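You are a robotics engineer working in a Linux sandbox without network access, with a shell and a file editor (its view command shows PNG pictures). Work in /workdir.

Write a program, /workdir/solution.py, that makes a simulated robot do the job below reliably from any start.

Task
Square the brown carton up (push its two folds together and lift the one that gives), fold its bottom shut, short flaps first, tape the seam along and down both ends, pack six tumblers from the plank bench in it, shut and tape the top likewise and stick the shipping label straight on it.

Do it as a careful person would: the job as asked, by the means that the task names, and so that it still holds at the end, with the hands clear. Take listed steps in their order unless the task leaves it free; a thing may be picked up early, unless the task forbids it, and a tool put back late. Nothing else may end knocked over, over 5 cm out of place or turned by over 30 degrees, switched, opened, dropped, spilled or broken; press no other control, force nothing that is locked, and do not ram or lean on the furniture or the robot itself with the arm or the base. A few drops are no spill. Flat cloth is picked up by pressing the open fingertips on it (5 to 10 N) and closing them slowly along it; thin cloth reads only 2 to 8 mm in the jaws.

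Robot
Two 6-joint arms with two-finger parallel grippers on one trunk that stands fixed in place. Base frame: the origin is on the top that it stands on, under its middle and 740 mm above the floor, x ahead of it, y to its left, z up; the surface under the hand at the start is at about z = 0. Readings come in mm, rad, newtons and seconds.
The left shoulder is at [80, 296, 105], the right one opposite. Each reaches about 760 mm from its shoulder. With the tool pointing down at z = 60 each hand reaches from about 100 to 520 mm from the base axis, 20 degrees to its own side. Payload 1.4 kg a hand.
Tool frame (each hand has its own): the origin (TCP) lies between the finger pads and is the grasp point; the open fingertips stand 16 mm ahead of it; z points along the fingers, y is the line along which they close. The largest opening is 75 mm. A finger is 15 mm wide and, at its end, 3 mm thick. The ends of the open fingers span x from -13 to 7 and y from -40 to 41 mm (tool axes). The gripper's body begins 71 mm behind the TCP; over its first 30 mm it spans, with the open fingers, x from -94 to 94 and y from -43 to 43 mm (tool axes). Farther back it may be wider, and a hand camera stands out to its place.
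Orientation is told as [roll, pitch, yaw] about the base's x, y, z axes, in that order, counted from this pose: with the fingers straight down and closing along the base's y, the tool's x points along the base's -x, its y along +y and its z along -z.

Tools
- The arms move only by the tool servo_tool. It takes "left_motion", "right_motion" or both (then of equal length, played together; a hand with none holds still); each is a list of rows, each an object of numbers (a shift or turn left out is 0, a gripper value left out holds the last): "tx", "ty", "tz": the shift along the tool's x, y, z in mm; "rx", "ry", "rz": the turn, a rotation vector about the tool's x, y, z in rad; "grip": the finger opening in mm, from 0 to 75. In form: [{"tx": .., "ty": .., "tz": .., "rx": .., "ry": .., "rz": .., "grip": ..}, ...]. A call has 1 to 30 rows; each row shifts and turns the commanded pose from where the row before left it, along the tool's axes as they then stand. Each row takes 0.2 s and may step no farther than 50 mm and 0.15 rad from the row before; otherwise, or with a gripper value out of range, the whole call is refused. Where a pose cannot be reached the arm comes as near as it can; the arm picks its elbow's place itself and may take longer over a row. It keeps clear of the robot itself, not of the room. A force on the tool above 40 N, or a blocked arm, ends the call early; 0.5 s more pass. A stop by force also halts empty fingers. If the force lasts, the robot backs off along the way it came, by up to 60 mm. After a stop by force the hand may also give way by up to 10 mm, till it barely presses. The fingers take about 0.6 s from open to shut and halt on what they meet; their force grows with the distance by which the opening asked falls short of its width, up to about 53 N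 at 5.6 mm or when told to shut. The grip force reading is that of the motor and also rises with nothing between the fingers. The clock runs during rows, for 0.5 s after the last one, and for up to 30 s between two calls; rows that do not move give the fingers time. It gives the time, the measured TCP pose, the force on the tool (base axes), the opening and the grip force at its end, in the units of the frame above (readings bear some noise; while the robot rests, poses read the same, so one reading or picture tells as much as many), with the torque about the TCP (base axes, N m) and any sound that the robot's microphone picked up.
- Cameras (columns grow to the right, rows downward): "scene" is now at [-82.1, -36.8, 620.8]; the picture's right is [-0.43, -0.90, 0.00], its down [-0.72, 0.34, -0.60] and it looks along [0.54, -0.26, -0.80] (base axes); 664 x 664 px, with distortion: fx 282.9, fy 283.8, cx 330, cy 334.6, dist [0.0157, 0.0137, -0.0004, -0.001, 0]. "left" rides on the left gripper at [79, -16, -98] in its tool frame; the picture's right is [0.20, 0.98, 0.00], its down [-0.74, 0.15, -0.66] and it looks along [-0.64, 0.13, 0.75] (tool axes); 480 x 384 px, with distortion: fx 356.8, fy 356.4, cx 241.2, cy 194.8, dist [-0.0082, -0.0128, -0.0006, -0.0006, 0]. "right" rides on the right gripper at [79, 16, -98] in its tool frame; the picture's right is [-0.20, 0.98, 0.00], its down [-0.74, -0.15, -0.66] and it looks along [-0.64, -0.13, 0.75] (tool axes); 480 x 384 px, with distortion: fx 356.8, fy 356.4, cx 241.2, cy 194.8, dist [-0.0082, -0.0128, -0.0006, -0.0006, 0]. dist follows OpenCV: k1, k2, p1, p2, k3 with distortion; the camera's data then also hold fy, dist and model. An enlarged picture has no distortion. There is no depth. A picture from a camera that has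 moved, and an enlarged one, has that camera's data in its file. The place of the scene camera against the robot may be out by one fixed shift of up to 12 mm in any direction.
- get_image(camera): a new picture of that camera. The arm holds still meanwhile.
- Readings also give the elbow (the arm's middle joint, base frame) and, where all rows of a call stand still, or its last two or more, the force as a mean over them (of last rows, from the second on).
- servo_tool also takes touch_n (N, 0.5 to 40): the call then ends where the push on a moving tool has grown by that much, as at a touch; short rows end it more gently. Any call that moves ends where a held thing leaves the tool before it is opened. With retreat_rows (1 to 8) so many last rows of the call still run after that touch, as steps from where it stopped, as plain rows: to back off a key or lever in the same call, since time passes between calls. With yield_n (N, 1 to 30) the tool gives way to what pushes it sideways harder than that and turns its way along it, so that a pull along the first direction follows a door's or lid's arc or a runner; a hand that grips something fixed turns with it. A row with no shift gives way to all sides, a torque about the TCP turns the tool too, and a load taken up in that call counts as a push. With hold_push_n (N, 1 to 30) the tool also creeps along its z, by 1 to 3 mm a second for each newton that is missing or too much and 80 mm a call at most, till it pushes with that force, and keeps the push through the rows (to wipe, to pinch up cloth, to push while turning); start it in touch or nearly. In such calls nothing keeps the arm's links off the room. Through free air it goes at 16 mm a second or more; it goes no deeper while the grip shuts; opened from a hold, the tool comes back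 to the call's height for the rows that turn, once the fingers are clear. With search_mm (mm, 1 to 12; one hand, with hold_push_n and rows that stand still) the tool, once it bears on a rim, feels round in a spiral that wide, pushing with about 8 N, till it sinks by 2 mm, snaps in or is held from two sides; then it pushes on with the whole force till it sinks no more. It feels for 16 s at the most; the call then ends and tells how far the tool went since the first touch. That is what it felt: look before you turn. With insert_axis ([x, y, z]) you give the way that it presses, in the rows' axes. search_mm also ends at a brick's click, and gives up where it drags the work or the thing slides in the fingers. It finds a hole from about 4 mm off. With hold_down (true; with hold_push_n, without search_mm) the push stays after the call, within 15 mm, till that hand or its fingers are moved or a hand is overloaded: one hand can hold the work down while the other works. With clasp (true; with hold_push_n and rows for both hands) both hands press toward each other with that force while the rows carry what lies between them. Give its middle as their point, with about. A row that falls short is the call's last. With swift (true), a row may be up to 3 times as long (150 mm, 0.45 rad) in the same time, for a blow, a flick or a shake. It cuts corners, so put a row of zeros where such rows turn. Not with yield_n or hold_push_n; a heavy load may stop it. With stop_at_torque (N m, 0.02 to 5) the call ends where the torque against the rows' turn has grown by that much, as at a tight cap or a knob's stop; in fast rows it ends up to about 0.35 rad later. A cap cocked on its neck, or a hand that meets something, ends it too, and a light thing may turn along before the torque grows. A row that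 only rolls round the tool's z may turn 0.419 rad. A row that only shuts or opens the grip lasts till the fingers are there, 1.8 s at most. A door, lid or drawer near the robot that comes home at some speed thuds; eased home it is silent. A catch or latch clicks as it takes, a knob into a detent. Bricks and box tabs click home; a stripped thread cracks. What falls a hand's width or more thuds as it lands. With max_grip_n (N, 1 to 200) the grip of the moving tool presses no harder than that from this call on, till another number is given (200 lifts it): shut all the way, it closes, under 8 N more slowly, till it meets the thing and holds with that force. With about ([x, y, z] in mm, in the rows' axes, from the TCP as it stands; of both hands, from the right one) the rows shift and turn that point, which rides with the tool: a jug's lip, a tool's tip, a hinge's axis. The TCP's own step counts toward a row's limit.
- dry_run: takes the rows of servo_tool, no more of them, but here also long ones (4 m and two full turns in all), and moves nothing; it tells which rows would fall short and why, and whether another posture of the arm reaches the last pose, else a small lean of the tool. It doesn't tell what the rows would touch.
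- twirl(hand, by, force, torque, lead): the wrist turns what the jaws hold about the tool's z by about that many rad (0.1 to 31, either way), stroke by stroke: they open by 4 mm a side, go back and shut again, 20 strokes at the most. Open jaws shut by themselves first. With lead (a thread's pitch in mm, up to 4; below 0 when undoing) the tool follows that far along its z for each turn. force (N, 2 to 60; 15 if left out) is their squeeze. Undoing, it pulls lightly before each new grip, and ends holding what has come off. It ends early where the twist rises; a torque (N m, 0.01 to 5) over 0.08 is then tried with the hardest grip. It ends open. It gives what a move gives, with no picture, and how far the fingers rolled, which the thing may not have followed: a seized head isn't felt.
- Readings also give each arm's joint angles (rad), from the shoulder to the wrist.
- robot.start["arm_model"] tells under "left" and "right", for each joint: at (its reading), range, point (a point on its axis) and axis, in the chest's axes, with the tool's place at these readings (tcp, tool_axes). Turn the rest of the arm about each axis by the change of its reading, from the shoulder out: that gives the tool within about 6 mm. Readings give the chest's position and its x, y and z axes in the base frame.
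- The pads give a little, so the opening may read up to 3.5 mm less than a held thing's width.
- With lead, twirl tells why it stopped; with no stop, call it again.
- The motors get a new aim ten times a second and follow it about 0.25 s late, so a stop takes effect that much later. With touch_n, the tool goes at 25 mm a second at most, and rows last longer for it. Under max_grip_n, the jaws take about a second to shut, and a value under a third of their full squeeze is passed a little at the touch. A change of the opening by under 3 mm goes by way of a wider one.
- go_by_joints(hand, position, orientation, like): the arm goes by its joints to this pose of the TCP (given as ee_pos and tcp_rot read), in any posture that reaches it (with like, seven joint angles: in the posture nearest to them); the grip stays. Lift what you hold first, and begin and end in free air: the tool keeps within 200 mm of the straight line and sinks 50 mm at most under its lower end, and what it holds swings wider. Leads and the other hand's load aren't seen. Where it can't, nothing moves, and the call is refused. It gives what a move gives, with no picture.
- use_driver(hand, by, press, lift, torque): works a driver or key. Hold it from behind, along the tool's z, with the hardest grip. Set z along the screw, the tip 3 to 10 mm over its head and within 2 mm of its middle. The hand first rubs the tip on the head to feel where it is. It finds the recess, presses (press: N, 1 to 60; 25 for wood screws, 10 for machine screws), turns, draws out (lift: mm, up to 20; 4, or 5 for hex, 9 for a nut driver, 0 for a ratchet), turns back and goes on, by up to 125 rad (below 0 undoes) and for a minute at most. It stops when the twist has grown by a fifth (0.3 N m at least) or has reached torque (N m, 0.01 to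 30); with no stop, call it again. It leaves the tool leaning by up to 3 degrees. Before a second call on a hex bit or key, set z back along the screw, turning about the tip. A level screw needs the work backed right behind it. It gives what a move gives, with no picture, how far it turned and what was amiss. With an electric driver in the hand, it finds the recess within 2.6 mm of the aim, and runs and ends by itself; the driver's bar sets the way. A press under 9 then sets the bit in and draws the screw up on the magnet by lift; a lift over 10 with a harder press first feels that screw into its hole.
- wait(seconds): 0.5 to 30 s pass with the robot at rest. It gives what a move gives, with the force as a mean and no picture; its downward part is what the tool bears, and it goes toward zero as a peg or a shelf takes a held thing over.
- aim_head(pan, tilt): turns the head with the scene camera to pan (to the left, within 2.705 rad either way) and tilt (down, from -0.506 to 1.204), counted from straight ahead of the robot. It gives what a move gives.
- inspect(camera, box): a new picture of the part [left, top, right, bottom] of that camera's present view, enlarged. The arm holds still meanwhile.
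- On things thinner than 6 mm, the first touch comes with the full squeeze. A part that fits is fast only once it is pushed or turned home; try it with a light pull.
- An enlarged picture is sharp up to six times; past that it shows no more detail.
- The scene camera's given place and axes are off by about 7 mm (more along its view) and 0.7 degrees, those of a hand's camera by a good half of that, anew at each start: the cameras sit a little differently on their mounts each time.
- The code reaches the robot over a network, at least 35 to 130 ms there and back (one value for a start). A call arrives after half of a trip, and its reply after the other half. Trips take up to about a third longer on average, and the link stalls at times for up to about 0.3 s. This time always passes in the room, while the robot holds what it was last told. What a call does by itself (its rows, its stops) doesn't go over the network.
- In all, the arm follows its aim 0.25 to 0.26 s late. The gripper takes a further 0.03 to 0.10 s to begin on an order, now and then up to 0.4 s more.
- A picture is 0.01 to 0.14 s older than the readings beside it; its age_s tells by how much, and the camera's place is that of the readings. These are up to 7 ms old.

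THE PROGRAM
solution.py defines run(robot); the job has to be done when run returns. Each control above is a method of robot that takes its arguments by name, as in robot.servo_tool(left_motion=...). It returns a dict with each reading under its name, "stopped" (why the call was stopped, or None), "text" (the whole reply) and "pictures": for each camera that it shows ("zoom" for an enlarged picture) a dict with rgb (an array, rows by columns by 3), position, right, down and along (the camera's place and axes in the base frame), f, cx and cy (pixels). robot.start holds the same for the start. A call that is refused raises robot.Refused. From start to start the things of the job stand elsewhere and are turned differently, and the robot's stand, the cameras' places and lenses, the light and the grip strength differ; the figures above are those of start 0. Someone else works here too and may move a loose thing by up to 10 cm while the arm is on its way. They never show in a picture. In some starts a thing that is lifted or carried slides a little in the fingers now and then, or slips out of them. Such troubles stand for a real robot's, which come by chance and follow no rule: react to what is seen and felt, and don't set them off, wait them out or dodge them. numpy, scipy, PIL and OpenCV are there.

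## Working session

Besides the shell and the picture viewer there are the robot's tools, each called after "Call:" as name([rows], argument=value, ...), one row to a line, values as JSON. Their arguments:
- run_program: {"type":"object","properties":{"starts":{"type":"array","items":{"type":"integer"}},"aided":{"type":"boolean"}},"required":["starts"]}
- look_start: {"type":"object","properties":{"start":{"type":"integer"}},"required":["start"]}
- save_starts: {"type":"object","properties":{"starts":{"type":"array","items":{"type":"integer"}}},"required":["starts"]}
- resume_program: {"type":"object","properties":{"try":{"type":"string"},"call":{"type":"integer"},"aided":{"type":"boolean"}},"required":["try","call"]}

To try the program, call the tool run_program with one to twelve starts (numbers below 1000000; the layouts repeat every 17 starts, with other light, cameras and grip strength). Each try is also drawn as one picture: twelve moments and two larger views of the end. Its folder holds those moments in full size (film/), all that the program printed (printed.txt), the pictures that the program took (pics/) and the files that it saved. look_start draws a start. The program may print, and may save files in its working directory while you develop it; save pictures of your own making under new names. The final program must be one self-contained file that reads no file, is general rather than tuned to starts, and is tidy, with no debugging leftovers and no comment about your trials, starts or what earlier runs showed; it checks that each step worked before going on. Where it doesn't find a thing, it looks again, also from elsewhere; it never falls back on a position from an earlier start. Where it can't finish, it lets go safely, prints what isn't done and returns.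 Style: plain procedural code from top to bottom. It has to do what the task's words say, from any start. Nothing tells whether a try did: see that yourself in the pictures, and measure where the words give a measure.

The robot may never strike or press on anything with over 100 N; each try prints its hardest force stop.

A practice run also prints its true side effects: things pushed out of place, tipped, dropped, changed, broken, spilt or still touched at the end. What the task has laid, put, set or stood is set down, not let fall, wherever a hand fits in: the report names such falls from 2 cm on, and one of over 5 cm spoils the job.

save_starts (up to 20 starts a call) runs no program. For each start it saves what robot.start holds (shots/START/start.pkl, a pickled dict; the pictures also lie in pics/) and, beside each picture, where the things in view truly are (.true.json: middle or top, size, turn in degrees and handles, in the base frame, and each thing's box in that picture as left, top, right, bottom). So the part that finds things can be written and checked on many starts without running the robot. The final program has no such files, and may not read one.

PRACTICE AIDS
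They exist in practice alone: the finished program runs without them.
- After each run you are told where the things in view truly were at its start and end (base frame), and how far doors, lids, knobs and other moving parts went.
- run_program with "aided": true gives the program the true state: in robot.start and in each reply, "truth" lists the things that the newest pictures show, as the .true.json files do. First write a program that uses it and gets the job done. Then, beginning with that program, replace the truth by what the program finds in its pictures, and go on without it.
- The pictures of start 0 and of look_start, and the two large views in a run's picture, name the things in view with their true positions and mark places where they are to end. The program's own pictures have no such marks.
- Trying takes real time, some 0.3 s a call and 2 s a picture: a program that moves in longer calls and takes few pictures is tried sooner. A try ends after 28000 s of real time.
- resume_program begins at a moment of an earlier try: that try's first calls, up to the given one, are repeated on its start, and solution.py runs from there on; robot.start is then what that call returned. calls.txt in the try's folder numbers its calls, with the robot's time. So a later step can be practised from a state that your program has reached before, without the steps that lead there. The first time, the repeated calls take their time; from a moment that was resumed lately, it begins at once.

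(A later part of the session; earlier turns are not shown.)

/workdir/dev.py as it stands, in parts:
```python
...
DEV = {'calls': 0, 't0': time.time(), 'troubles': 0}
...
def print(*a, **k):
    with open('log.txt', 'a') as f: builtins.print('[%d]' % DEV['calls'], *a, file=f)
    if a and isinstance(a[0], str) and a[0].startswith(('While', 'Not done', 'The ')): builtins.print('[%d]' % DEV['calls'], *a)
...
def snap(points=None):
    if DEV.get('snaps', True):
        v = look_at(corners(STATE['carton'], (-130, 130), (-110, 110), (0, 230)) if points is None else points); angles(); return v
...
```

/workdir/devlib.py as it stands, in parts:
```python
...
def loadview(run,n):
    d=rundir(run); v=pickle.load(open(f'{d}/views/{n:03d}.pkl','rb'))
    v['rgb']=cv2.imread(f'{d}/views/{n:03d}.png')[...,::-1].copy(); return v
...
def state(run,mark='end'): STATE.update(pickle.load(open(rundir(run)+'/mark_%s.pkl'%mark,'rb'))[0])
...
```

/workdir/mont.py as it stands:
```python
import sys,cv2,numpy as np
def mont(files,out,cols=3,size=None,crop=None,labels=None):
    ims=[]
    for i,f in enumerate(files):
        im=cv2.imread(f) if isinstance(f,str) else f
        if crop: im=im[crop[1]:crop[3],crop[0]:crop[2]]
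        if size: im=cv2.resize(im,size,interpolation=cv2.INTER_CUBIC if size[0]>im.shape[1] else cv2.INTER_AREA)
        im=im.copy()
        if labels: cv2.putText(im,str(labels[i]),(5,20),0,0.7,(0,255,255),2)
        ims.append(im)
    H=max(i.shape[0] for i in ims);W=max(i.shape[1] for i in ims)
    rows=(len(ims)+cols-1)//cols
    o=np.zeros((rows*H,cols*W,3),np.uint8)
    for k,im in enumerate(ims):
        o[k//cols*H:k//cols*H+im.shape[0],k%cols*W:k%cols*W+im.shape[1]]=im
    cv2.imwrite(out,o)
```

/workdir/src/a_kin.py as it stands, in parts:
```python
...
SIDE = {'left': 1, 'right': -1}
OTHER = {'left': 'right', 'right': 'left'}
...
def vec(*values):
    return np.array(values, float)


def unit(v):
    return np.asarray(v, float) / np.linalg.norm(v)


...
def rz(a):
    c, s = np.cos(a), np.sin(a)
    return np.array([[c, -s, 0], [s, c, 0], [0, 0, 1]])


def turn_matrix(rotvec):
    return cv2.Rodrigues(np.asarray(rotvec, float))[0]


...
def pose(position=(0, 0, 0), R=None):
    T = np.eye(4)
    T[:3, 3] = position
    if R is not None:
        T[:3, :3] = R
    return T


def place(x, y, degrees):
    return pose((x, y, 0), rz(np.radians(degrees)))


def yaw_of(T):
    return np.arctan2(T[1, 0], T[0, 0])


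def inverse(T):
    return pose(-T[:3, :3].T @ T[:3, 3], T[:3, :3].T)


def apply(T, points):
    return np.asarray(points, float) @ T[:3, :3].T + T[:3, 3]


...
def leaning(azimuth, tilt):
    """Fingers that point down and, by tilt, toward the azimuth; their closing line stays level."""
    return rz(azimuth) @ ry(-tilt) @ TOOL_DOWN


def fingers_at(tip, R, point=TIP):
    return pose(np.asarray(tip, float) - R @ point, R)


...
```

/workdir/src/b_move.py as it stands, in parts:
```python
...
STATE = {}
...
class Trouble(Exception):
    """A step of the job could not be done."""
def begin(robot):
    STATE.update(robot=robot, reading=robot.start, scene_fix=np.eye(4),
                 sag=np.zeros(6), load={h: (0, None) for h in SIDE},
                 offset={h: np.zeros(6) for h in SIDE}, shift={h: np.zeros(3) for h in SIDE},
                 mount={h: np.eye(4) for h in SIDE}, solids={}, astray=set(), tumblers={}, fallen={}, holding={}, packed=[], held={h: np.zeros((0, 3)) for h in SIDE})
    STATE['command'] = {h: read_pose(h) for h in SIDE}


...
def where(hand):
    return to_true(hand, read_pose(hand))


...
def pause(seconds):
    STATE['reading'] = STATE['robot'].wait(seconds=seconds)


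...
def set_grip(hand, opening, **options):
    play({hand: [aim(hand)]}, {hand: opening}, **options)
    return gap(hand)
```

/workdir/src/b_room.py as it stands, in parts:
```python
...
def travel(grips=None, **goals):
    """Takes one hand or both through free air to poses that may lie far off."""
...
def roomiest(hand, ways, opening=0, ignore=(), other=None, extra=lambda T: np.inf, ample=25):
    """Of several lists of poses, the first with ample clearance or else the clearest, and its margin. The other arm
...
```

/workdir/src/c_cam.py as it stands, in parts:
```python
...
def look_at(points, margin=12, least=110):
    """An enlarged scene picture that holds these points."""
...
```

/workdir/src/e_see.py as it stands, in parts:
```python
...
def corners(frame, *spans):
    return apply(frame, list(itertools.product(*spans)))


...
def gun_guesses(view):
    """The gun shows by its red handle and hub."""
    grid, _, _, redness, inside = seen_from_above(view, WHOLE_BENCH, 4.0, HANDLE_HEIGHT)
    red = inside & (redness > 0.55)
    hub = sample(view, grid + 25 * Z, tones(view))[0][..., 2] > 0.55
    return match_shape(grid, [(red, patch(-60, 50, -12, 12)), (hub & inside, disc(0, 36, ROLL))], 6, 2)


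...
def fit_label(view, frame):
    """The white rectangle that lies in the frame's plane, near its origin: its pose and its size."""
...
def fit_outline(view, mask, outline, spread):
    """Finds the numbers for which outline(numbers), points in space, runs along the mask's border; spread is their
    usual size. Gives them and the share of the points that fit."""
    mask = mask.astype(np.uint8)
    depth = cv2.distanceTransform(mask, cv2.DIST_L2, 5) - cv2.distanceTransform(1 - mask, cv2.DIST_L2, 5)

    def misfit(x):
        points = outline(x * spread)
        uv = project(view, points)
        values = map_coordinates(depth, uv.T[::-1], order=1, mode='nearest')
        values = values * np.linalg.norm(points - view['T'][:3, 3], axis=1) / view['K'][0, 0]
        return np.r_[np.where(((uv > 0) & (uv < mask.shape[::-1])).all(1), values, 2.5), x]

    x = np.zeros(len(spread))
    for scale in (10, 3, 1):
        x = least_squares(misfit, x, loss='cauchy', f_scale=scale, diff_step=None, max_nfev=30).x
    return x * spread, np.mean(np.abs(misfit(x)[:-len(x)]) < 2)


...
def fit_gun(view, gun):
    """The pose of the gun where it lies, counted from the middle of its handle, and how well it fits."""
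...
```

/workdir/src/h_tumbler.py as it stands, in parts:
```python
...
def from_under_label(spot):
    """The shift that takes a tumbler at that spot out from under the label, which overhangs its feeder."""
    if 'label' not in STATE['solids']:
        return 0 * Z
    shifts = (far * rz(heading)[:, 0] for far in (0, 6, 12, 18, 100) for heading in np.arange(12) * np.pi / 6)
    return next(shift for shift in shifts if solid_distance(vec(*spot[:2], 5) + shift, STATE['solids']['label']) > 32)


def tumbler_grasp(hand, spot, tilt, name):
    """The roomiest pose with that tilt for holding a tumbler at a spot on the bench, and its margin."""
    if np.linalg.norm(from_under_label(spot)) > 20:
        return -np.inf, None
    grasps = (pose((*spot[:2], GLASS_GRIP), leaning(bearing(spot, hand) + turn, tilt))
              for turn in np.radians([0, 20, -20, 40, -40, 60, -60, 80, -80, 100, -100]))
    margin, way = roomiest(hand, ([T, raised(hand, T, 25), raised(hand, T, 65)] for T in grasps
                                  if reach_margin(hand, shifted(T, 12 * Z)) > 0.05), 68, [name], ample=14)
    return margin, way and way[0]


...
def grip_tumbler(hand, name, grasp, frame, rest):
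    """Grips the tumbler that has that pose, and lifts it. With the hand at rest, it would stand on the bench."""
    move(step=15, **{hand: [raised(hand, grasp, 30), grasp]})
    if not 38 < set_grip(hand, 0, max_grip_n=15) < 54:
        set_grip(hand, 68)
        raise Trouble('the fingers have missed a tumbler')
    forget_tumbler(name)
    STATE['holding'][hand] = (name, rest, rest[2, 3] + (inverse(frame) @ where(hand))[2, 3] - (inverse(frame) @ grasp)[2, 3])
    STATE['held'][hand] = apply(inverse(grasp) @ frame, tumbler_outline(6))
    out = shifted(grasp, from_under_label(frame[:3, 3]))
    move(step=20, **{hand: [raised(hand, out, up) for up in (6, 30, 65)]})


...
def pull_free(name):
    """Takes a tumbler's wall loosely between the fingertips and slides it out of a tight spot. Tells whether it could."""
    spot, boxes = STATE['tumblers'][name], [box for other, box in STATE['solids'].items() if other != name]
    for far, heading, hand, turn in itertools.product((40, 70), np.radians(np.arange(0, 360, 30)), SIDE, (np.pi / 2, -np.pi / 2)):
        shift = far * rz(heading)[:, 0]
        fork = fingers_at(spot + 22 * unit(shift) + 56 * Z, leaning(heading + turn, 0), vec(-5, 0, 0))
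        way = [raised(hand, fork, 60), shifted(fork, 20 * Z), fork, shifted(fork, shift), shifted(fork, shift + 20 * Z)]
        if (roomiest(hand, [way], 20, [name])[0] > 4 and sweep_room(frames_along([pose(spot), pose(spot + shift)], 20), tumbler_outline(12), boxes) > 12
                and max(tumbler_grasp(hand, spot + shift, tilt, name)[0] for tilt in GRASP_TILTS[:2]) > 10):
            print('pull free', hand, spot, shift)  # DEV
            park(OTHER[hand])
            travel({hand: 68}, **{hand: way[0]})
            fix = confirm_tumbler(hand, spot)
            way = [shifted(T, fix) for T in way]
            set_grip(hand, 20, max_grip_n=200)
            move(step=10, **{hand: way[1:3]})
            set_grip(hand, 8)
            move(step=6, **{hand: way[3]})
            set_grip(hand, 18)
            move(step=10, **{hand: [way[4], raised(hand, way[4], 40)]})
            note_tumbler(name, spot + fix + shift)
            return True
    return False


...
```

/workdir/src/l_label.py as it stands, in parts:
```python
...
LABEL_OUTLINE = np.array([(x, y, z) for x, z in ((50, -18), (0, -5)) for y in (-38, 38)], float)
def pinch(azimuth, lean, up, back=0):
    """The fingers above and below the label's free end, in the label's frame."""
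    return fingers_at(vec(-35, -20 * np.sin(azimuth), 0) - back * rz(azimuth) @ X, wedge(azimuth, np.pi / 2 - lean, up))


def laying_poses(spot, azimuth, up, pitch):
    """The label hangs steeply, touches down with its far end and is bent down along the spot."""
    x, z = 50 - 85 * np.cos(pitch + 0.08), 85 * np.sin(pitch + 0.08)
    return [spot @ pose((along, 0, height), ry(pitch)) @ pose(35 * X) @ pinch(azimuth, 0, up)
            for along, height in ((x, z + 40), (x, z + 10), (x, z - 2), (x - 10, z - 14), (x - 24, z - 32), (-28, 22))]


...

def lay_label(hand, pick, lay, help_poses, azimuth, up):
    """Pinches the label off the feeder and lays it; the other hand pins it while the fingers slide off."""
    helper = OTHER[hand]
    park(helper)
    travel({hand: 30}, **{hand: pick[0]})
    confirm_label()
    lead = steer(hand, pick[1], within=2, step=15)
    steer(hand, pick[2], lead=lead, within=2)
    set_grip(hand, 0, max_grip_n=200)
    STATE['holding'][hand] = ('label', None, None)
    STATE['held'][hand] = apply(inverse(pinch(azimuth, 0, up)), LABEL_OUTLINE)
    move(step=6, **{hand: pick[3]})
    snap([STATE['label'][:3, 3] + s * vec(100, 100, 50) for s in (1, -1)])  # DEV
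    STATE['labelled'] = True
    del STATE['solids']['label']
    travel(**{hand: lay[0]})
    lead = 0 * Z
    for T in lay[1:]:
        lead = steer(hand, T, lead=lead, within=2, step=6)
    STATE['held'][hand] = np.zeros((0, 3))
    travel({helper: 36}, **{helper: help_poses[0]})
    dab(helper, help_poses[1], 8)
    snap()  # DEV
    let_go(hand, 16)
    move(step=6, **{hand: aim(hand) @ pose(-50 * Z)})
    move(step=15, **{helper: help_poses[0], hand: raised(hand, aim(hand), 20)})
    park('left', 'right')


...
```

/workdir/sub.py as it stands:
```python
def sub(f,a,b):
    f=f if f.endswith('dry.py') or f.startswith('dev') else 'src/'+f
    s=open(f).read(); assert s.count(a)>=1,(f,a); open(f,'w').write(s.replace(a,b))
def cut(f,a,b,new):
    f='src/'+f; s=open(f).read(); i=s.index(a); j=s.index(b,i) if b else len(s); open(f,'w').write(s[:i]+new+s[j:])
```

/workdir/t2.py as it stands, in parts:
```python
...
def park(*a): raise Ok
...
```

```bash
cd /workdir; python3 - <<'EOF'
from sub import sub, cut
sub('l_label.py','''    """The label hangs steeply, touches down with its far end and is bent down along the spot."""
    x, z = 50 - 85 * np.cos(pitch + 0.08), 85 * np.sin(pitch + 0.08)
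''','''    """The label hangs steeply, touches down with its far end and is bent down along the spot. Held aslant, it veers a
    little toward where the fingers point."""
    x, z = 50 - 85 * np.cos(pitch + 0.08), 85 * np.sin(pitch + 0.08)
    spot = spot @ place(0, 0, -1.2 * np.sign(azimuth))
''')
sub('l_label.py','''def lay_label(hand, pick''','''def label_slip(hand, grip, heading):
    """Shows the held label to the head camera, above the carton. Gives the shift and turn by which it has slid in the
    fingers, in its own frame."""
    middle = STATE['carton'][:3, 3] + 200 * Z
    normal = unit(STATE['overview']['T'][:3, 3] - middle)
    facing = turn_matrix(np.arccos(normal[2]) * unit(np.cross(Z, normal)))
    margin, way = roomiest(hand, ([pose(middle, facing @ rz(heading + s * turn)) @ grip]
                                  for turn in np.arange(0, 3.2, 0.35) for s in (1, -1)), ample=20)
    if margin < 10:
        return np.eye(4)
    travel(**{hand: way[0]})
    pause(0.5)
    frame = where(hand) @ inverse(grip)
    label, size = fit_label(look_at(corners(frame, (-90, 90), (-80, 80), (0,))), frame)
    slip = inverse(frame) @ label
    print('label slip', slip[:2, 3], np.degrees(yaw_of(slip)), size, margin)  # DEV
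    return slip if np.abs(size - (100, 76)).max() < 8 and abs(yaw_of(slip)) > 0.05 else np.eye(4)


def lay_label(hand, pick''')
sub('l_label.py','''    helper = OTHER[hand]
    park(helper)''','''    helper, grip = OTHER[hand], pinch(azimuth, 0, up)
    park(helper)''')
sub('l_label.py','''apply(inverse(pinch(azimuth, 0, up)), LABEL_OUTLINE)''','''apply(inverse(grip), LABEL_OUTLINE)''')
sub('l_label.py','''    snap([STATE['label'][:3, 3] + s * vec(100, 100, 50) for s in (1, -1)])  # DEV
''','')
sub('l_label.py','''    travel(**{hand: lay[0]})
''','''    slip = label_slip(hand, grip, yaw_of(STATE['carton'] @ STATE['label spot']))
    lay = [T @ inverse(slip @ grip) @ grip for T in lay]
    travel(**{hand: lay[0]})
''')
sub('e_see.py','''    depth = cv2.distanceTransform(mask, cv2.DIST_L2, 5) - cv2.distanceTransform(1 - mask, cv2.DIST_L2, 5)
''','''    depth = cv2.distanceTransform(mask, cv2.DIST_L2, 5).astype(float) - cv2.distanceTransform(1 - mask, cv2.DIST_L2, 5)
''')
sub('e_see.py','diff_step=None, ','')
sub('h_tumbler.py','''    for far, heading, hand, turn in itertools.product((40, 70), np.radians(np.arange(0, 360, 30)), SIDE, (np.pi / 2, -np.pi / 2)):
        shift = far * rz(heading)[:, 0]
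        fork = fingers_at(spot + 22 * unit(shift) + 56 * Z, leaning(heading + turn, 0), vec(-5, 0, 0))''','''    headings, turns = np.radians(np.arange(0, 360, 30)), (np.pi / 2, -np.pi / 2)
    for tilt, far, heading, hand, turn in itertools.product((0, 0.35, 0.7), (40, 70), headings, SIDE, turns):
        shift = far * rz(heading)[:, 0]
        fork = fingers_at(spot + 22 * unit(shift) + (56 - 6 * tilt) * Z, leaning(heading + turn, tilt), vec(-5, 0, 8 * tilt))''')
EOF
cat src/f_look.py | sed -n 1,209p; cat mc dd
```

```text
# ---------------------------------------------------------------- keeping track of the things

def note_carton(frame, shape, skew=0):
    points = carton_panels(**shape)[0].reshape(-1, 3)
    STATE['carton'], STATE['shape'], STATE['skew'] = frame, shape, skew
    STATE['solids']['carton'] = solid(frame, *zip(points.min(0) * [1, 1, 0] - 1, points.max(0) + 1))


def note_label(label):
    STATE['label'] = label
    STATE['solids']['feeder'] = solid(label, (-26, 92), (-60, 60), (-75, 0))
    if 'labelled' not in STATE:
        STATE['solids']['label'] = solid(label, (-50, -26), (-38, 38), (-75, 2))


def note_gun(gun):
    STATE['gun'] = gun
    STATE['solids']['gun'] = solid(gun, (40, 243), (-46, 81), (-29, 29))
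    STATE['solids']['handle'] = solid(gun, (-64, 40), (-11, 11), (-29, 16))


def note_tumbler(name, spot):
    STATE['tumblers'][name] = vec(*spot[:2], 0)
    STATE['solids'][name] = solid(pose((*spot[:2], 0)), (-23, 23), (-23, 23), (0, GLASS_HEIGHT))


def note_fallen(name, frame):
    STATE['fallen'][name] = frame
    STATE['solids'][name] = solid(frame, (-23, 23), (-23, 23), (0, GLASS_HEIGHT))


def forget_tumbler(name):
    for kind in ('tumblers', 'fallen', 'solids'):
        STATE[kind].pop(name, None)


def turn_head(by):
    if by != STATE.get('head turn', 0):
        STATE['robot'].aim_head(pan=HEAD[0] + by, tilt=HEAD[1])
        STATE['head turn'] = by
    STATE['overview'] = look('scene')
    return STATE['overview']


def search(what, find):
    """Tries find on an overview of the bench; if need be again with the right arm swung aside and the head turned."""
    park('left', 'right')
    for posture, head in ((PARKED, 0), (AWAY, 0), (AWAY, -0.3), (PARKED, 0.4)):
        if np.abs(true_joints('right', aim('right')) - posture).max() > 0.05:
            travel(right=true_pose('right', posture))
        found = find(turn_head(head))
        if found is not None:
            break
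    if head:
        turn_head(0)
    park('right')
    if found is None:
        raise Trouble('%s not found' % what)
    return found


def fixtures_in(view):
    (wall_score, wall), (leaflet_score, leaflet) = find_wall(view), find_leaflet(view)
    return (wall, leaflet) if wall_score > 0.3 and leaflet_score > 0.2 else None


def label_near(guess):
    view = look_at(corners(guess, (-90, 90), (-80, 80), (0,)))
    label, size = fit_label(view, guess)
    return label if np.abs(size - (100, 76)).max() < 5 else None


def label_in(view):
    return next((label for label in (label_near(guess) for _, guess in label_guesses(view)) if label is not None), None)


def gun_in(view):
    for _, guess in gun_guesses(view):
        gun, share = fit_gun(look_at(corners(guess, (-90, 200), (-50, 100), (-29, 29))), guess)
        print('gun', gun[:2, 3], np.degrees(yaw_of(gun)).round(1), round(share, 2), apply(gun, (90, 18, 0))[:2].round(), [(t.get('centre'), t.get('yaw')) for t in truth('gun')])  # DEV
        if share > 0.33:
            return gun
    return None


def flat_carton_in(view):
    for _, guess in flat_carton_guesses(view):
        close = look_at(corners(guess, (-190, 190), (-135, 135), (0,)))
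        frame, support = max((fit_carton(close, FLAT, guess @ place(0, 0, turn)) for turn in (0, 180)), key=lambda fit: fit[1])
        if support > 0.7:
            return frame
    return None


def bench_closeups(view, first):
    """Enlarged pictures of the bench, tile by tile from a first place on, each with its tile. Last, the left hand's
    camera looks at what the carton hides."""
    grid, free = free_wood(view)
    tiles = [(x, x + 240, y, y + 270) for x in (-60, 180, 420) for y in (-540, -270, 0, 270)]
    for x0, x1, y0, y1 in sorted(tiles, key=lambda t: np.hypot(t[0] + 120 - first[0], t[2] + 135 - first[1])):
        if free[(grid[..., 0] > x0) & (grid[..., 0] < x1) & (grid[..., 1] > y0) & (grid[..., 1] < y1)].any():
            yield look_at(corners(np.eye(4), (x0 - 25, x1 + 25), (y0 - 25, y1 + 25), (GLASS_HEIGHT,))), (x0 - 4, x1 + 4, y0 - 4, y1 + 4)
    for y in (230, 110) * (STATE['shape'] is not FLAT):
        travel(left=raised('left', pose((400, y, 100), leaning(-1.45, 0.1)), 65))
        close = look('left')
        park('left')
        yield close, (300, 500, y - 220, y - 20)


def tumblers_on_bench(view):
    """The poses of the tumblers that are not packed yet, looked for till all of them are beyond doubt. Fallen ones are
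    looked for only where one is missed."""
    known, count, found = list(STATE['tumblers'].values()), 6 - len(STATE['packed']), []
    flat = STATE['shape'] is FLAT
    taken = [STATE['solids'][name] for name in ('feeder', 'leaflet', *GUN_PARTS) + ('carton',) * (not flat)]
    for close, (x0, x1, y0, y1) in bench_closeups(view, np.mean([vec(280, -50, 0)] + 9 * known, 0)):
        fallen = fallen_in(close, vec(x0 + x1, y0 + y1) / 2, 140) if STATE.get('missed') else []
        standing = [(score, pose((*spot, 0))) for score, spot in tumblers_in(close, (x0, x1, y0, y1))]
        for score, frame in [(CLEAR_RIM, T) for T in fallen] + standing:
            rim = on_level(close, project(close, apply(frame, GLASS_HEIGHT * Z)), GLASS_HEIGHT)[0]
            middle = apply(frame, GLASS_HEIGHT / 2 * Z)
            foot, sight = vec(*middle[:2], 5), close['T'][:3, 3] - middle
            if (x0 < middle[0] < x1 and y0 < middle[1] < y1 and all(np.linalg.norm(rim - other) > 30 for _, other, _ in found)
                    and min(solid_distance(foot, box) for box in taken) > 6):
                lift = FLAT_TOP * (flat and solid_distance(foot, STATE['solids']['carton']) < 0)
                score += any(np.hypot(*(middle - spot)[:2]) < 10 for spot in known)
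                found.append((score, rim, shifted(frame, lift * sight / sight[2])))
        if sum(score > CLEAR_RIM for score, _, _ in found) >= count:
            break
    STATE['missed'] = len(found) < count
    return None if STATE['missed'] else [frame for _, _, frame in sorted(found, key=lambda find: -find[0])[:count]]


def see_tumblers():
    frames = search('tumblers', tumblers_on_bench)
    for name in [*STATE['tumblers'], *STATE['fallen']]:
        forget_tumbler(name)
    for k, frame in enumerate(frames):
        if frame[2, 2] > 0.5:
            note_tumbler('tumbler %d' % k, frame[:3, 3])
        else:
            note_fallen('tumbler %d' % k, frame)
    print('tumblers', [T[:2, 3].round().tolist() for T in frames], list(STATE['fallen']))  # DEV


def see_gun():
    note_gun(search('tape gun', gun_in))


def see_label():
    note_label(search('label', label_in))


def carton_view(frame, shape, margin):
    points = carton_panels(**shape)[0].reshape(-1, 3)
    return look_at(corners(frame, *zip(points.min(0) - [margin, margin, 0], points.max(0) + [margin, margin, 0])))


def see_carton(*expected):
    """Finds the carton in one of the expected (frame, shape) pairs, at first near them and then farther off, and gives
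    its shape. Without any, it is expected as last noted."""
    expected = expected or [(STATE['carton'], STATE['shape'])]
    for margin, shifts, needed in ((50, (0,), 0.7), (140, (-100, -50, 0, 50, 100), 0.62)):
        view = carton_view(*expected[0], margin)
        fits = [(*fit_carton(view, shape, shifted(frame, (dx, dy, 0)), 32, 0.24), shape)
                for frame, shape in expected for dx in shifts for dy in shifts]
        frame, support, shape = max(fits, key=lambda fit: fit[1])
        frame, support, skew = fit_skewed(view, shape, frame)
        if support <= needed and len(shifts) > 1 and 'upper' in shape and 'taped' not in shape:
            frame, support = fit_carton(view, flap_angles(view, shape | {'skew': skew}, frame, (2, 3, 0, 1)), frame, 8, 0)
        DEV_CARTON(frame, [round(f[1], 2) for f in fits[:4]] + [support, skew])  # DEV
        if support > needed:
            note_carton(frame, shape, skew)
            STATE['carton view'] = view
            return shape
        park(*(h for h in SIDE if h not in STATE['holding']))
    raise Trouble('the carton is not to be seen in the shape that it should have')


def see_flaps(*flaps):
    """The angles of these upper flaps in the last picture of the carton."""
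    shape = {'upper': (0, 0, 0, 0), 'skew': STATE['skew']} | STATE['shape']
    upper = flap_angles(STATE['carton view'], shape, STATE['carton'], flaps)['upper']
    print('flaps', upper)  # DEV
    return [upper[k] for k in flaps]


def confirm_carton():
    """With the hands beside it, makes sure that the carton still stands where it did."""
    frame, shape = STATE['carton'], STATE['shape'] | {'skew': STATE['skew']}
    view = carton_view(frame, shape, 20)
    seen, support = fit_carton(view, shape, frame, 14, 0)
    unmoved = edge_support(view, in_sight(view, frame, *carton_panels(**shape)))
    print('confirm', round(unmoved, 2), round(support, 2), round(apart(seen, frame)[0]))  # DEV
    if max(support, unmoved) < 0.45 or (apart(seen, frame)[0] > 9 and support > unmoved + 0.05):
        raise Trouble('the carton has been moved')


def survey():
    wall, leaflet = search('wall and leaflet', fixtures_in)
    STATE['solids']['wall'] = solid(wall, (0, 200), (-2000, 2000), (-100, 1500))
    STATE['solids']['leaflet'] = solid(leaflet @ pose(R=ry(np.pi / 6)), (0, 170), (-210, 210), (0, 306))
    STATE['wood'] = free_wood(STATE['overview'])
    see_label()
    note_carton(search('carton', flat_carton_in), FLAT)
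    see_gun()
    STATE['homes'] = {'label': STATE['label'], 'gun': STATE['gun']}
#!/bin/bash
# background monte-carlo dry runs
cd /workdir; export OMP_NUM_THREADS=1 OPENBLAS_NUM_THREADS=1; mkdir -p /tmp/mc
echo "$@" | tr ' ' '\n' | xargs -P2 -I{} sh -c 'nice -n 19 python3 dry.py {} > /tmp/mc/{}.txt 2>&1'
#!/bin/bash
# dry-run several layouts on both processors
cd /workdir; export OMP_NUM_THREADS=1 OPENBLAS_NUM_THREADS=1
echo "$@" | tr ' ' '\n' | xargs -P2 -I{} sh -c 'timeout 500 python3 dry.py {} $LAST > /tmp/dry_{}.txt 2>&1'
for n in "$@"; do echo "##### $n"; grep -v -E "${HIDE:-^xxx}" /tmp/dry_$n.txt | cut -c1-220; done
```

```bash
cd /workdir; cat > t3.py <<'EOF'
from devlib import *
import re
rows=[]
for d in sorted(glob.glob('runs/099_*')+glob.glob('runs/096_*')):
    t=open(d+'/log.txt').read(); r=d[5:]; state(r)
    for n,xy,yaw,share in re.findall(r'\[(\d+)\] gun \[(.*?)\] (\S+) (\S+) \[',t):
        n=int(n); v=loadview(r,n)
        try: o=loadview(r,n-1)
        except Exception: continue
        if o['K'][0,0]>400: continue
        g,s=fit_gun(v,gun_guesses(o)[0][1])
        d0=g[:2,3]-np.array(xy.split(),float); dy=np.degrees(yaw_of(g))-float(yaw)
        rows.append([np.linalg.norm(d0),abs(dy),float(share),s])
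        if np.linalg.norm(d0)>1.5 or s<0.6: print(r,n,d0,round(dy,1),share,round(s,2))
print(np.quantile(rows,[0,.1,.5,.9,1],axis=0),len(rows))
EOF
python3 t3.py; cat dry.py
```

```text
096_start36 527 [0.   0.01] 0.0 0.6 0.58
096_start39 56 [0.01 0.01] 0.0 0.57 0.57
096_start43 57 [0. 0.] -0.0 0.47 0.47
096_start43 261 [0.   0.05] -0.2 0.47 0.43
096_start43 268 [-0.34 -0.12] -0.2 0.58 0.57
096_start47 57 [0.03 0.04] -0.0 0.57 0.57
096_start47 236 [0.06 0.04] 0.0 0.53 0.55
096_start47 584 [0.21 0.64] -0.2 0.57 0.51
096_start49 298 [ 0.11 -0.09] 0.0 0.55 0.55
096_start49 637 [-0.11  0.42] -0.9 0.57 0.57
096_start50 56 [ 0.03 -0.01] -0.1 0.53 0.53
096_start50 208 [-0.52  0.33] -0.3 0.49 0.49
099_start43 57 [-0.1   0.06] -0.0 0.49 0.47
099_start43 229 [-0.01  0.01] 0.0 0.45 0.45
099_start43 236 [ 0. -0.] 0.0 0.45 0.45
099_start43 243 [-0.15 -0.03] -0.0 0.49 0.49
099_start43 263 [-0.42  0.03] -0.4 0.47 0.49
099_start43 281 [-0.11 -0.01] -0.2 0.49 0.49
099_start43 547 [0.   0.02] 0.0 0.49 0.49
099_start43 602 [ 0.48 -0.02] -0.5 0.51 0.53
099_start50 56 [-0.19 -0.13] 0.3 0.51 0.57
099_start50 207 [ 0.   -0.01] 0.0 0.58 0.58
099_start50 558 [-0.01 -0.05] 0.0 0.55 0.55
099_start51 56 [-0.22 -0.08] 0.1 0.26 0.28
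099_start51 619 [0.03 0.  ] 0.0 0.55 0.57
099_start58 590 [0.01 0.01] -0.0 0.55 0.55
099_start60 57 [-0.36  0.07] -0.5 0.55 0.49
099_start60 249 [0.38 0.02] 0.4 0.47 0.53
099_start60 256 [0.   0.01] -0.0 0.55 0.55
099_start60 586 [-0.03  0.01] 0.0 0.47 0.47
099_start63 56 [-1.3  -0.59] 0.4 0.19 0.15
099_start63 207 [0.01 0.  ] -0.0 0.45 0.45
099_start63 561 [ 0.   -0.04] 0.0 0.49 0.49
099_start63 568 [ 0.32 -0.05] 1.6 0.49 0.53
[[0.   0.   0.19 0.15]
 [0.01 0.01 0.49 0.49]
 [0.05 0.05 0.78 0.76]
 [0.46 0.6  0.94 0.94]
 [1.42 1.62 1.   1.  ]] 126
# kinematic dry run of the whole job with faked perception:  python3 dry.py LAYOUT [last step]
import os,sys,pickle,inspect,time,builtins,numpy as np
seed=int(sys.argv[1]); n=seed%100; rng=np.random.default_rng(seed); os.makedirs('/tmp/dry%d'%seed,exist_ok=True); os.chdir('/tmp/dry%d'%seed)
import glob
src=''.join(open(f).read() for f in sorted(glob.glob('/workdir/src/*.py'))).replace('\ndef run(robot)','\ndef final_run(robot)')+open('/workdir/dev.py').read()
g={}; exec(compile(src,'solution.py','exec'),g); globals().update({k:v for k,v in g.items() if not k.startswith('__') and k!='print'})
S=STATE; L=pickle.load(open('/workdir/layouts.pkl','rb'))[n]
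QUIET=('   roll','   lift','   fold','   drag','   levels','   shoved','   packed','take','MARK','   carton')
def say(*a,**k):
    if not (a and isinstance(a[0],str) and a[0].startswith(QUIET)): builtins.print(*[round(float(x),1) if isinstance(x,(float,np.floating)) else x for x in a])
g['print']=say
WORST={}
class Fake:
    class Refused(Exception): pass
    start=pickle.load(open('/workdir/shots/2/start.pkl','rb'))
    def servo_tool(s,left_motion=None,right_motion=None,**kw):
        r=dict(S['reading']); names=[]; f=sys._getframe()
        while f: names.append(f.f_code.co_name); f=f.f_back
        who=next(x for x in names[1:] if x not in ('g','play','move','steer','set_grip','go','roll','lift','bear_down','<genexpr>','<listcomp>','swing','dab','let_go'))
        for h,m in (('left',left_motion),('right',right_motion)):
            if not m: continue
            T=S['command'][h]; q=true_joints(h,aim(h)); U=fk(h,q-joint_error(h,q-joint_error(h,q))); r[h+'_ee_pos']=list(U[:3,3]); r[h+'_tcp_rot']=list(Rotation.from_matrix(U[:3,:3]@TOOL_DOWN).as_euler('xyz'))
            for row in m[::-1]:
                if np.linalg.norm([row['tx'],row['ty'],row['tz']])>50 or np.linalg.norm([row['rx'],row['ry'],row['rz']])>0.15: print('   ROW TOO LONG',who,h,row)
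                out=hand_points(h,row.get('grip',r[h+'_finger_gap'])); V=to_true(h,T); clouds,thick=postures(h,V,out)
                vals={'reach':100*reach_margin(h,V)+8,'body':body_room(h,clouds)+5}
                load=apply(V,S['held'][h]); pts=np.vstack([clouds[0],load]); ar=np.r_[thick,np.zeros(len(load))]
                for name,box in S['solids'].items():
                    if name=='carton' and who!='travel': continue
                    if who in ('take_tumbler','grip_tumbler','put_tumbler') and name.startswith('tumbler') and np.linalg.norm((S['tumblers'][name]-T[:3,3])[:2])<30: continue
                    if who in ('take_gun','put_gun_down') and name in GUN_PARTS or 'drag_gun' in names and name in GUN_PARTS or who=='lay_label' and name in ('label',) or 'slide_feeder' in names and name=='feeder': continue
                    vals[name]=(solid_distance(pts,box)-ar).min()
                for k,v in vals.items():
                    if v<4: WORST[(who,h,k)]=min(WORST.get((who,h,k),99),round(v))
                T=T@inverse(pose([row['tx'],row['ty'],row['tz']],turn_matrix([row['rx'],row['ry'],row['rz']])))
            if 'grip' in m[-1]:
                r[h+'_finger_gap']=m[-1]['grip']
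                if m[-1]['grip']==0 and 'set_grip' in names: r[h+'_finger_gap']={'take_gun':22,'grip_tumbler':47}.get(names[names.index('set_grip')+1],0)
            k=len(m)
        r['clock']+=0.2*k+0.7; r['stopped']=None; r['text']=''; r['heard']='snap' if 'tape_seam' in names and '<genexpr>' in names else 'rip'
        return r
    def __getattr__(s,n): return lambda **kw: S['reading']
def nothing(*a,**k): return None
for name in ('look','look_at','snap','confirm_carton','confirm_label','true_up_gun','carton_view','mark','DEV_CARTON'): g[name]=nothing
def parked(): park('left','right')
for name in ('see_tumblers','see_gun','see_label'): g[name]=parked
def fake_survey():
    swing(left=PARKED,right=PARKED)
    S['solids']['wall']=solid(L['wall'],(0,200),(-2000,2000),(-100,1500)); S['solids']['leaflet']=solid(L['leaflet']@pose(R=ry(np.pi/6)),(0,170),(-210,210),(0,306))
    S['wood']=pickle.load(open('/workdir/woods.pkl','rb'))[n]
    note_label(L['label']); note_carton(L['flat'],FLAT); note_gun(L['gun'])
    for k,t in enumerate(L['tumblers']): note_tumbler('tumbler %d'%k,t)
    S['homes']={'label':S['label'],'gun':S['gun']}; S['carton view']=None
def see_carton(*e):
    if e: note_carton(e[0][0]@(place(*rng.normal(size=2)*5,rng.normal()*(4 if e[0][1] is FLAT else 2.2)) if seed>99 else np.eye(4)),e[0][1])
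    elif seed>99 and S['shape'] is FLAT: note_carton(S['carton']@place(*rng.normal(size=2)*7,rng.normal()*6),FLAT)
    return S['shape']
g.update(see_carton=see_carton,confirm_gun=lambda:S['gun'],feel_down=lambda *a:0,tape_shows=lambda:True,fit_carton=lambda v,s,f,*a:(f,1),
    fit_label=lambda v,f:(f,vec(100,76)),see_flaps=lambda *k:[0,0] if S['shape'] is UPRIGHT else [80,80],
    confirm_tumbler=lambda h,s:0*Z,fit_skewed=lambda v,s,f:(f,1,0))
_sq=square_carton
def fake_square():
    keep=g['pushing']; g['pushing']=lambda h,T,*a:T; _sq(); g['pushing']=keep
g['square_carton']=fake_square
_ts=tape_seam
g['tape_seam']=lambda *a:_ts(*a) or True
begin(Fake())
if seed>99:
    cals=sorted(glob.glob('/workdir/runs/09*/mark_calibrate.pkl')+glob.glob('/workdir/runs/08*/mark_calibrate.pkl')+glob.glob('/workdir/runs/059*/mark_cal.pkl'))
    c=pickle.load(open(cals[rng.integers(len(cals))],'rb'))[0]; S.update({k:c[k] for k in ('offset','shift','sag')})
    L['tumblers']=[t+np.r_[rng.normal(size=2)*2,0][:len(t)] for t in L['tumblers']]
fake_survey()
for step,words in STEPS[2:]:
    t=time.time(); c=S['reading']['clock']; WORST.clear()
    try: step()
    except Trouble as e:
        import traceback; print('TROUBLE',step.__name__,e,[f.name for f in traceback.extract_tb(sys.exc_info()[2])][1:]); print(WORST); S['shape name']=shape_name(S['shape']); os.makedirs('/tmp/dry%d'%seed,exist_ok=True); pickle.dump(({k:v for k,v in S.items() if k not in ('robot','reading')}|{'reading':{k:v for k,v in S['reading'].items() if k!='pictures'}},0),open('/tmp/dry%d/mark_end.pkl'%seed,'wb')); break
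    print('==',step.__name__,'cpu %d sim %d'%(time.time()-t,S['reading']['clock']-c),' '.join('%s.%s.%s=%d'%(a,b[0],k,v) for (a,b,k),v in WORST.items()))
    if step.__name__ in sys.argv[2:]: break
```

```bash
cd /workdir; python3 - <<'EOF'
from sub import sub, cut
sub('h_tumbler.py','''    """The roomiest pose with that tilt for holding a tumbler at a spot on the bench, and its margin."""
    if np.linalg.norm(from_under_label(spot)) > 20:
''','''    """The roomiest pose with that tilt for holding a tumbler at a spot on the bench, and its margin. A hand that has
    missed there twice doesn't try again."""
    misses = sum(h == hand and np.hypot(*(there - spot)[:2]) < 12 for h, there in STATE['misses'])
    if misses > 1 or np.linalg.norm(from_under_label(spot)) > 20:
''')
sub('h_tumbler.py','''        set_grip(hand, 68)
        raise Trouble('the fingers have missed''','''        STATE['misses'].append((hand, frame[:3, 3]))
        set_grip(hand, 68)
        raise Trouble('the fingers have missed''')
sub('b_move.py','''                 mount={h: np.eye(4) for h in SIDE}, solids={}, astray=set(), tumblers={}, fallen={}, holding={}, packed=[], held={h: np.zeros((0, 3)) for h in SIDE})''',
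'''                 mount={h: np.eye(4) for h in SIDE}, held={h: np.zeros((0, 3)) for h in SIDE},
                 solids={}, astray=set(), tumblers={}, fallen={}, holding={}, packed=[], misses=[])''')
EOF
sed -i "s/STATE\['missed'\]/STATE['one is lost']/g; s/STATE.get('missed')/STATE.get('one is lost')/g" src/*.py; grep -n "one is lost" src/*.py
HIDE='^(   |relocate|drag|gun|flap|confirm|tape)' ./dd 201 202 | tail -50
```

```text
src/f_look.py:119:        fallen = fallen_in(close, vec(x0 + x1, y0 + y1) / 2, 140) if STATE.get('one is lost') else []
src/f_look.py:132:    STATE['one is lost'] = len(found) < count
src/f_look.py:133:    return None if STATE['one is lost'] else [frame for _, _, frame in sorted(found, key=lambda find: -find[0])[:count]]
src/h_tumbler.py:144:        STATE['one is lost'] = True
src/z_job.py:209:            name, STATE['one is lost'] = None, True
Traceback (most recent call last):
  File "/workdir/dry.py", line 75, in <module>
  File "solution.py", line 2821, in stick_label
  File "solution.py", line 2617, in lay_label
  File "solution.py", line 2588, in label_slip
KeyError: 'overview'
##### 202
berth 12.9 [40.  0.]
route 22.0 7
slide feeder 12.9
== make_room cpu 1 sim 122 
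route 22.0 7
route 22.0 3
== square_up cpu 0 sim 74 
carry 55 0 margin 12
clasp left 4 0.3 [30. 37. 37.]
clasp right 12 0.4 [37. 37. 30.]
== stand_bottom_up cpu 0 sim 25 
== fold_bottom_short_flaps cpu 0 sim 17 travel.l.carton=1 travel.r.carton=3
turn by flap 43.5 right
== fold_bottom_long_flaps cpu 0 sim 31 
carry 8 4 margin 14
carry 12 2 margin 14
carry 16 0 margin 11
palm 25
palm 25
== tape_bottom cpu 2 sim 150 
clasp left 19 0.2 [37. 37. 37.]
clasp right 13 0.7 [37. 37. 37.]
clasp left 14 0.5 [22. 37. 37.]
clasp right 25 0.6 [37. 37. 37.]
== turn_upright cpu 1 sim 38 
== pack cpu 1 sim 175 
== fold_top_short_flaps cpu 0 sim 44 
long flap right 7.6
long flap left 25
== fold_top cpu 1 sim 60 
carry 7 8 margin 12
carry 7 5 margin 13
palm 14.3
palm 25
== tape_top cpu 1 sim 145 lean_on.l.body=2
== return_gun cpu 0 sim 0 
label plan 14 [185.47 -42.95] 12 right 50.0 1
Traceback (most recent call last):
  File "/workdir/dry.py", line 75, in <module>
  File "solution.py", line 2821, in stick_label
  File "solution.py", line 2617, in lay_label
  File "solution.py", line 2588, in label_slip
KeyError: 'overview'
```

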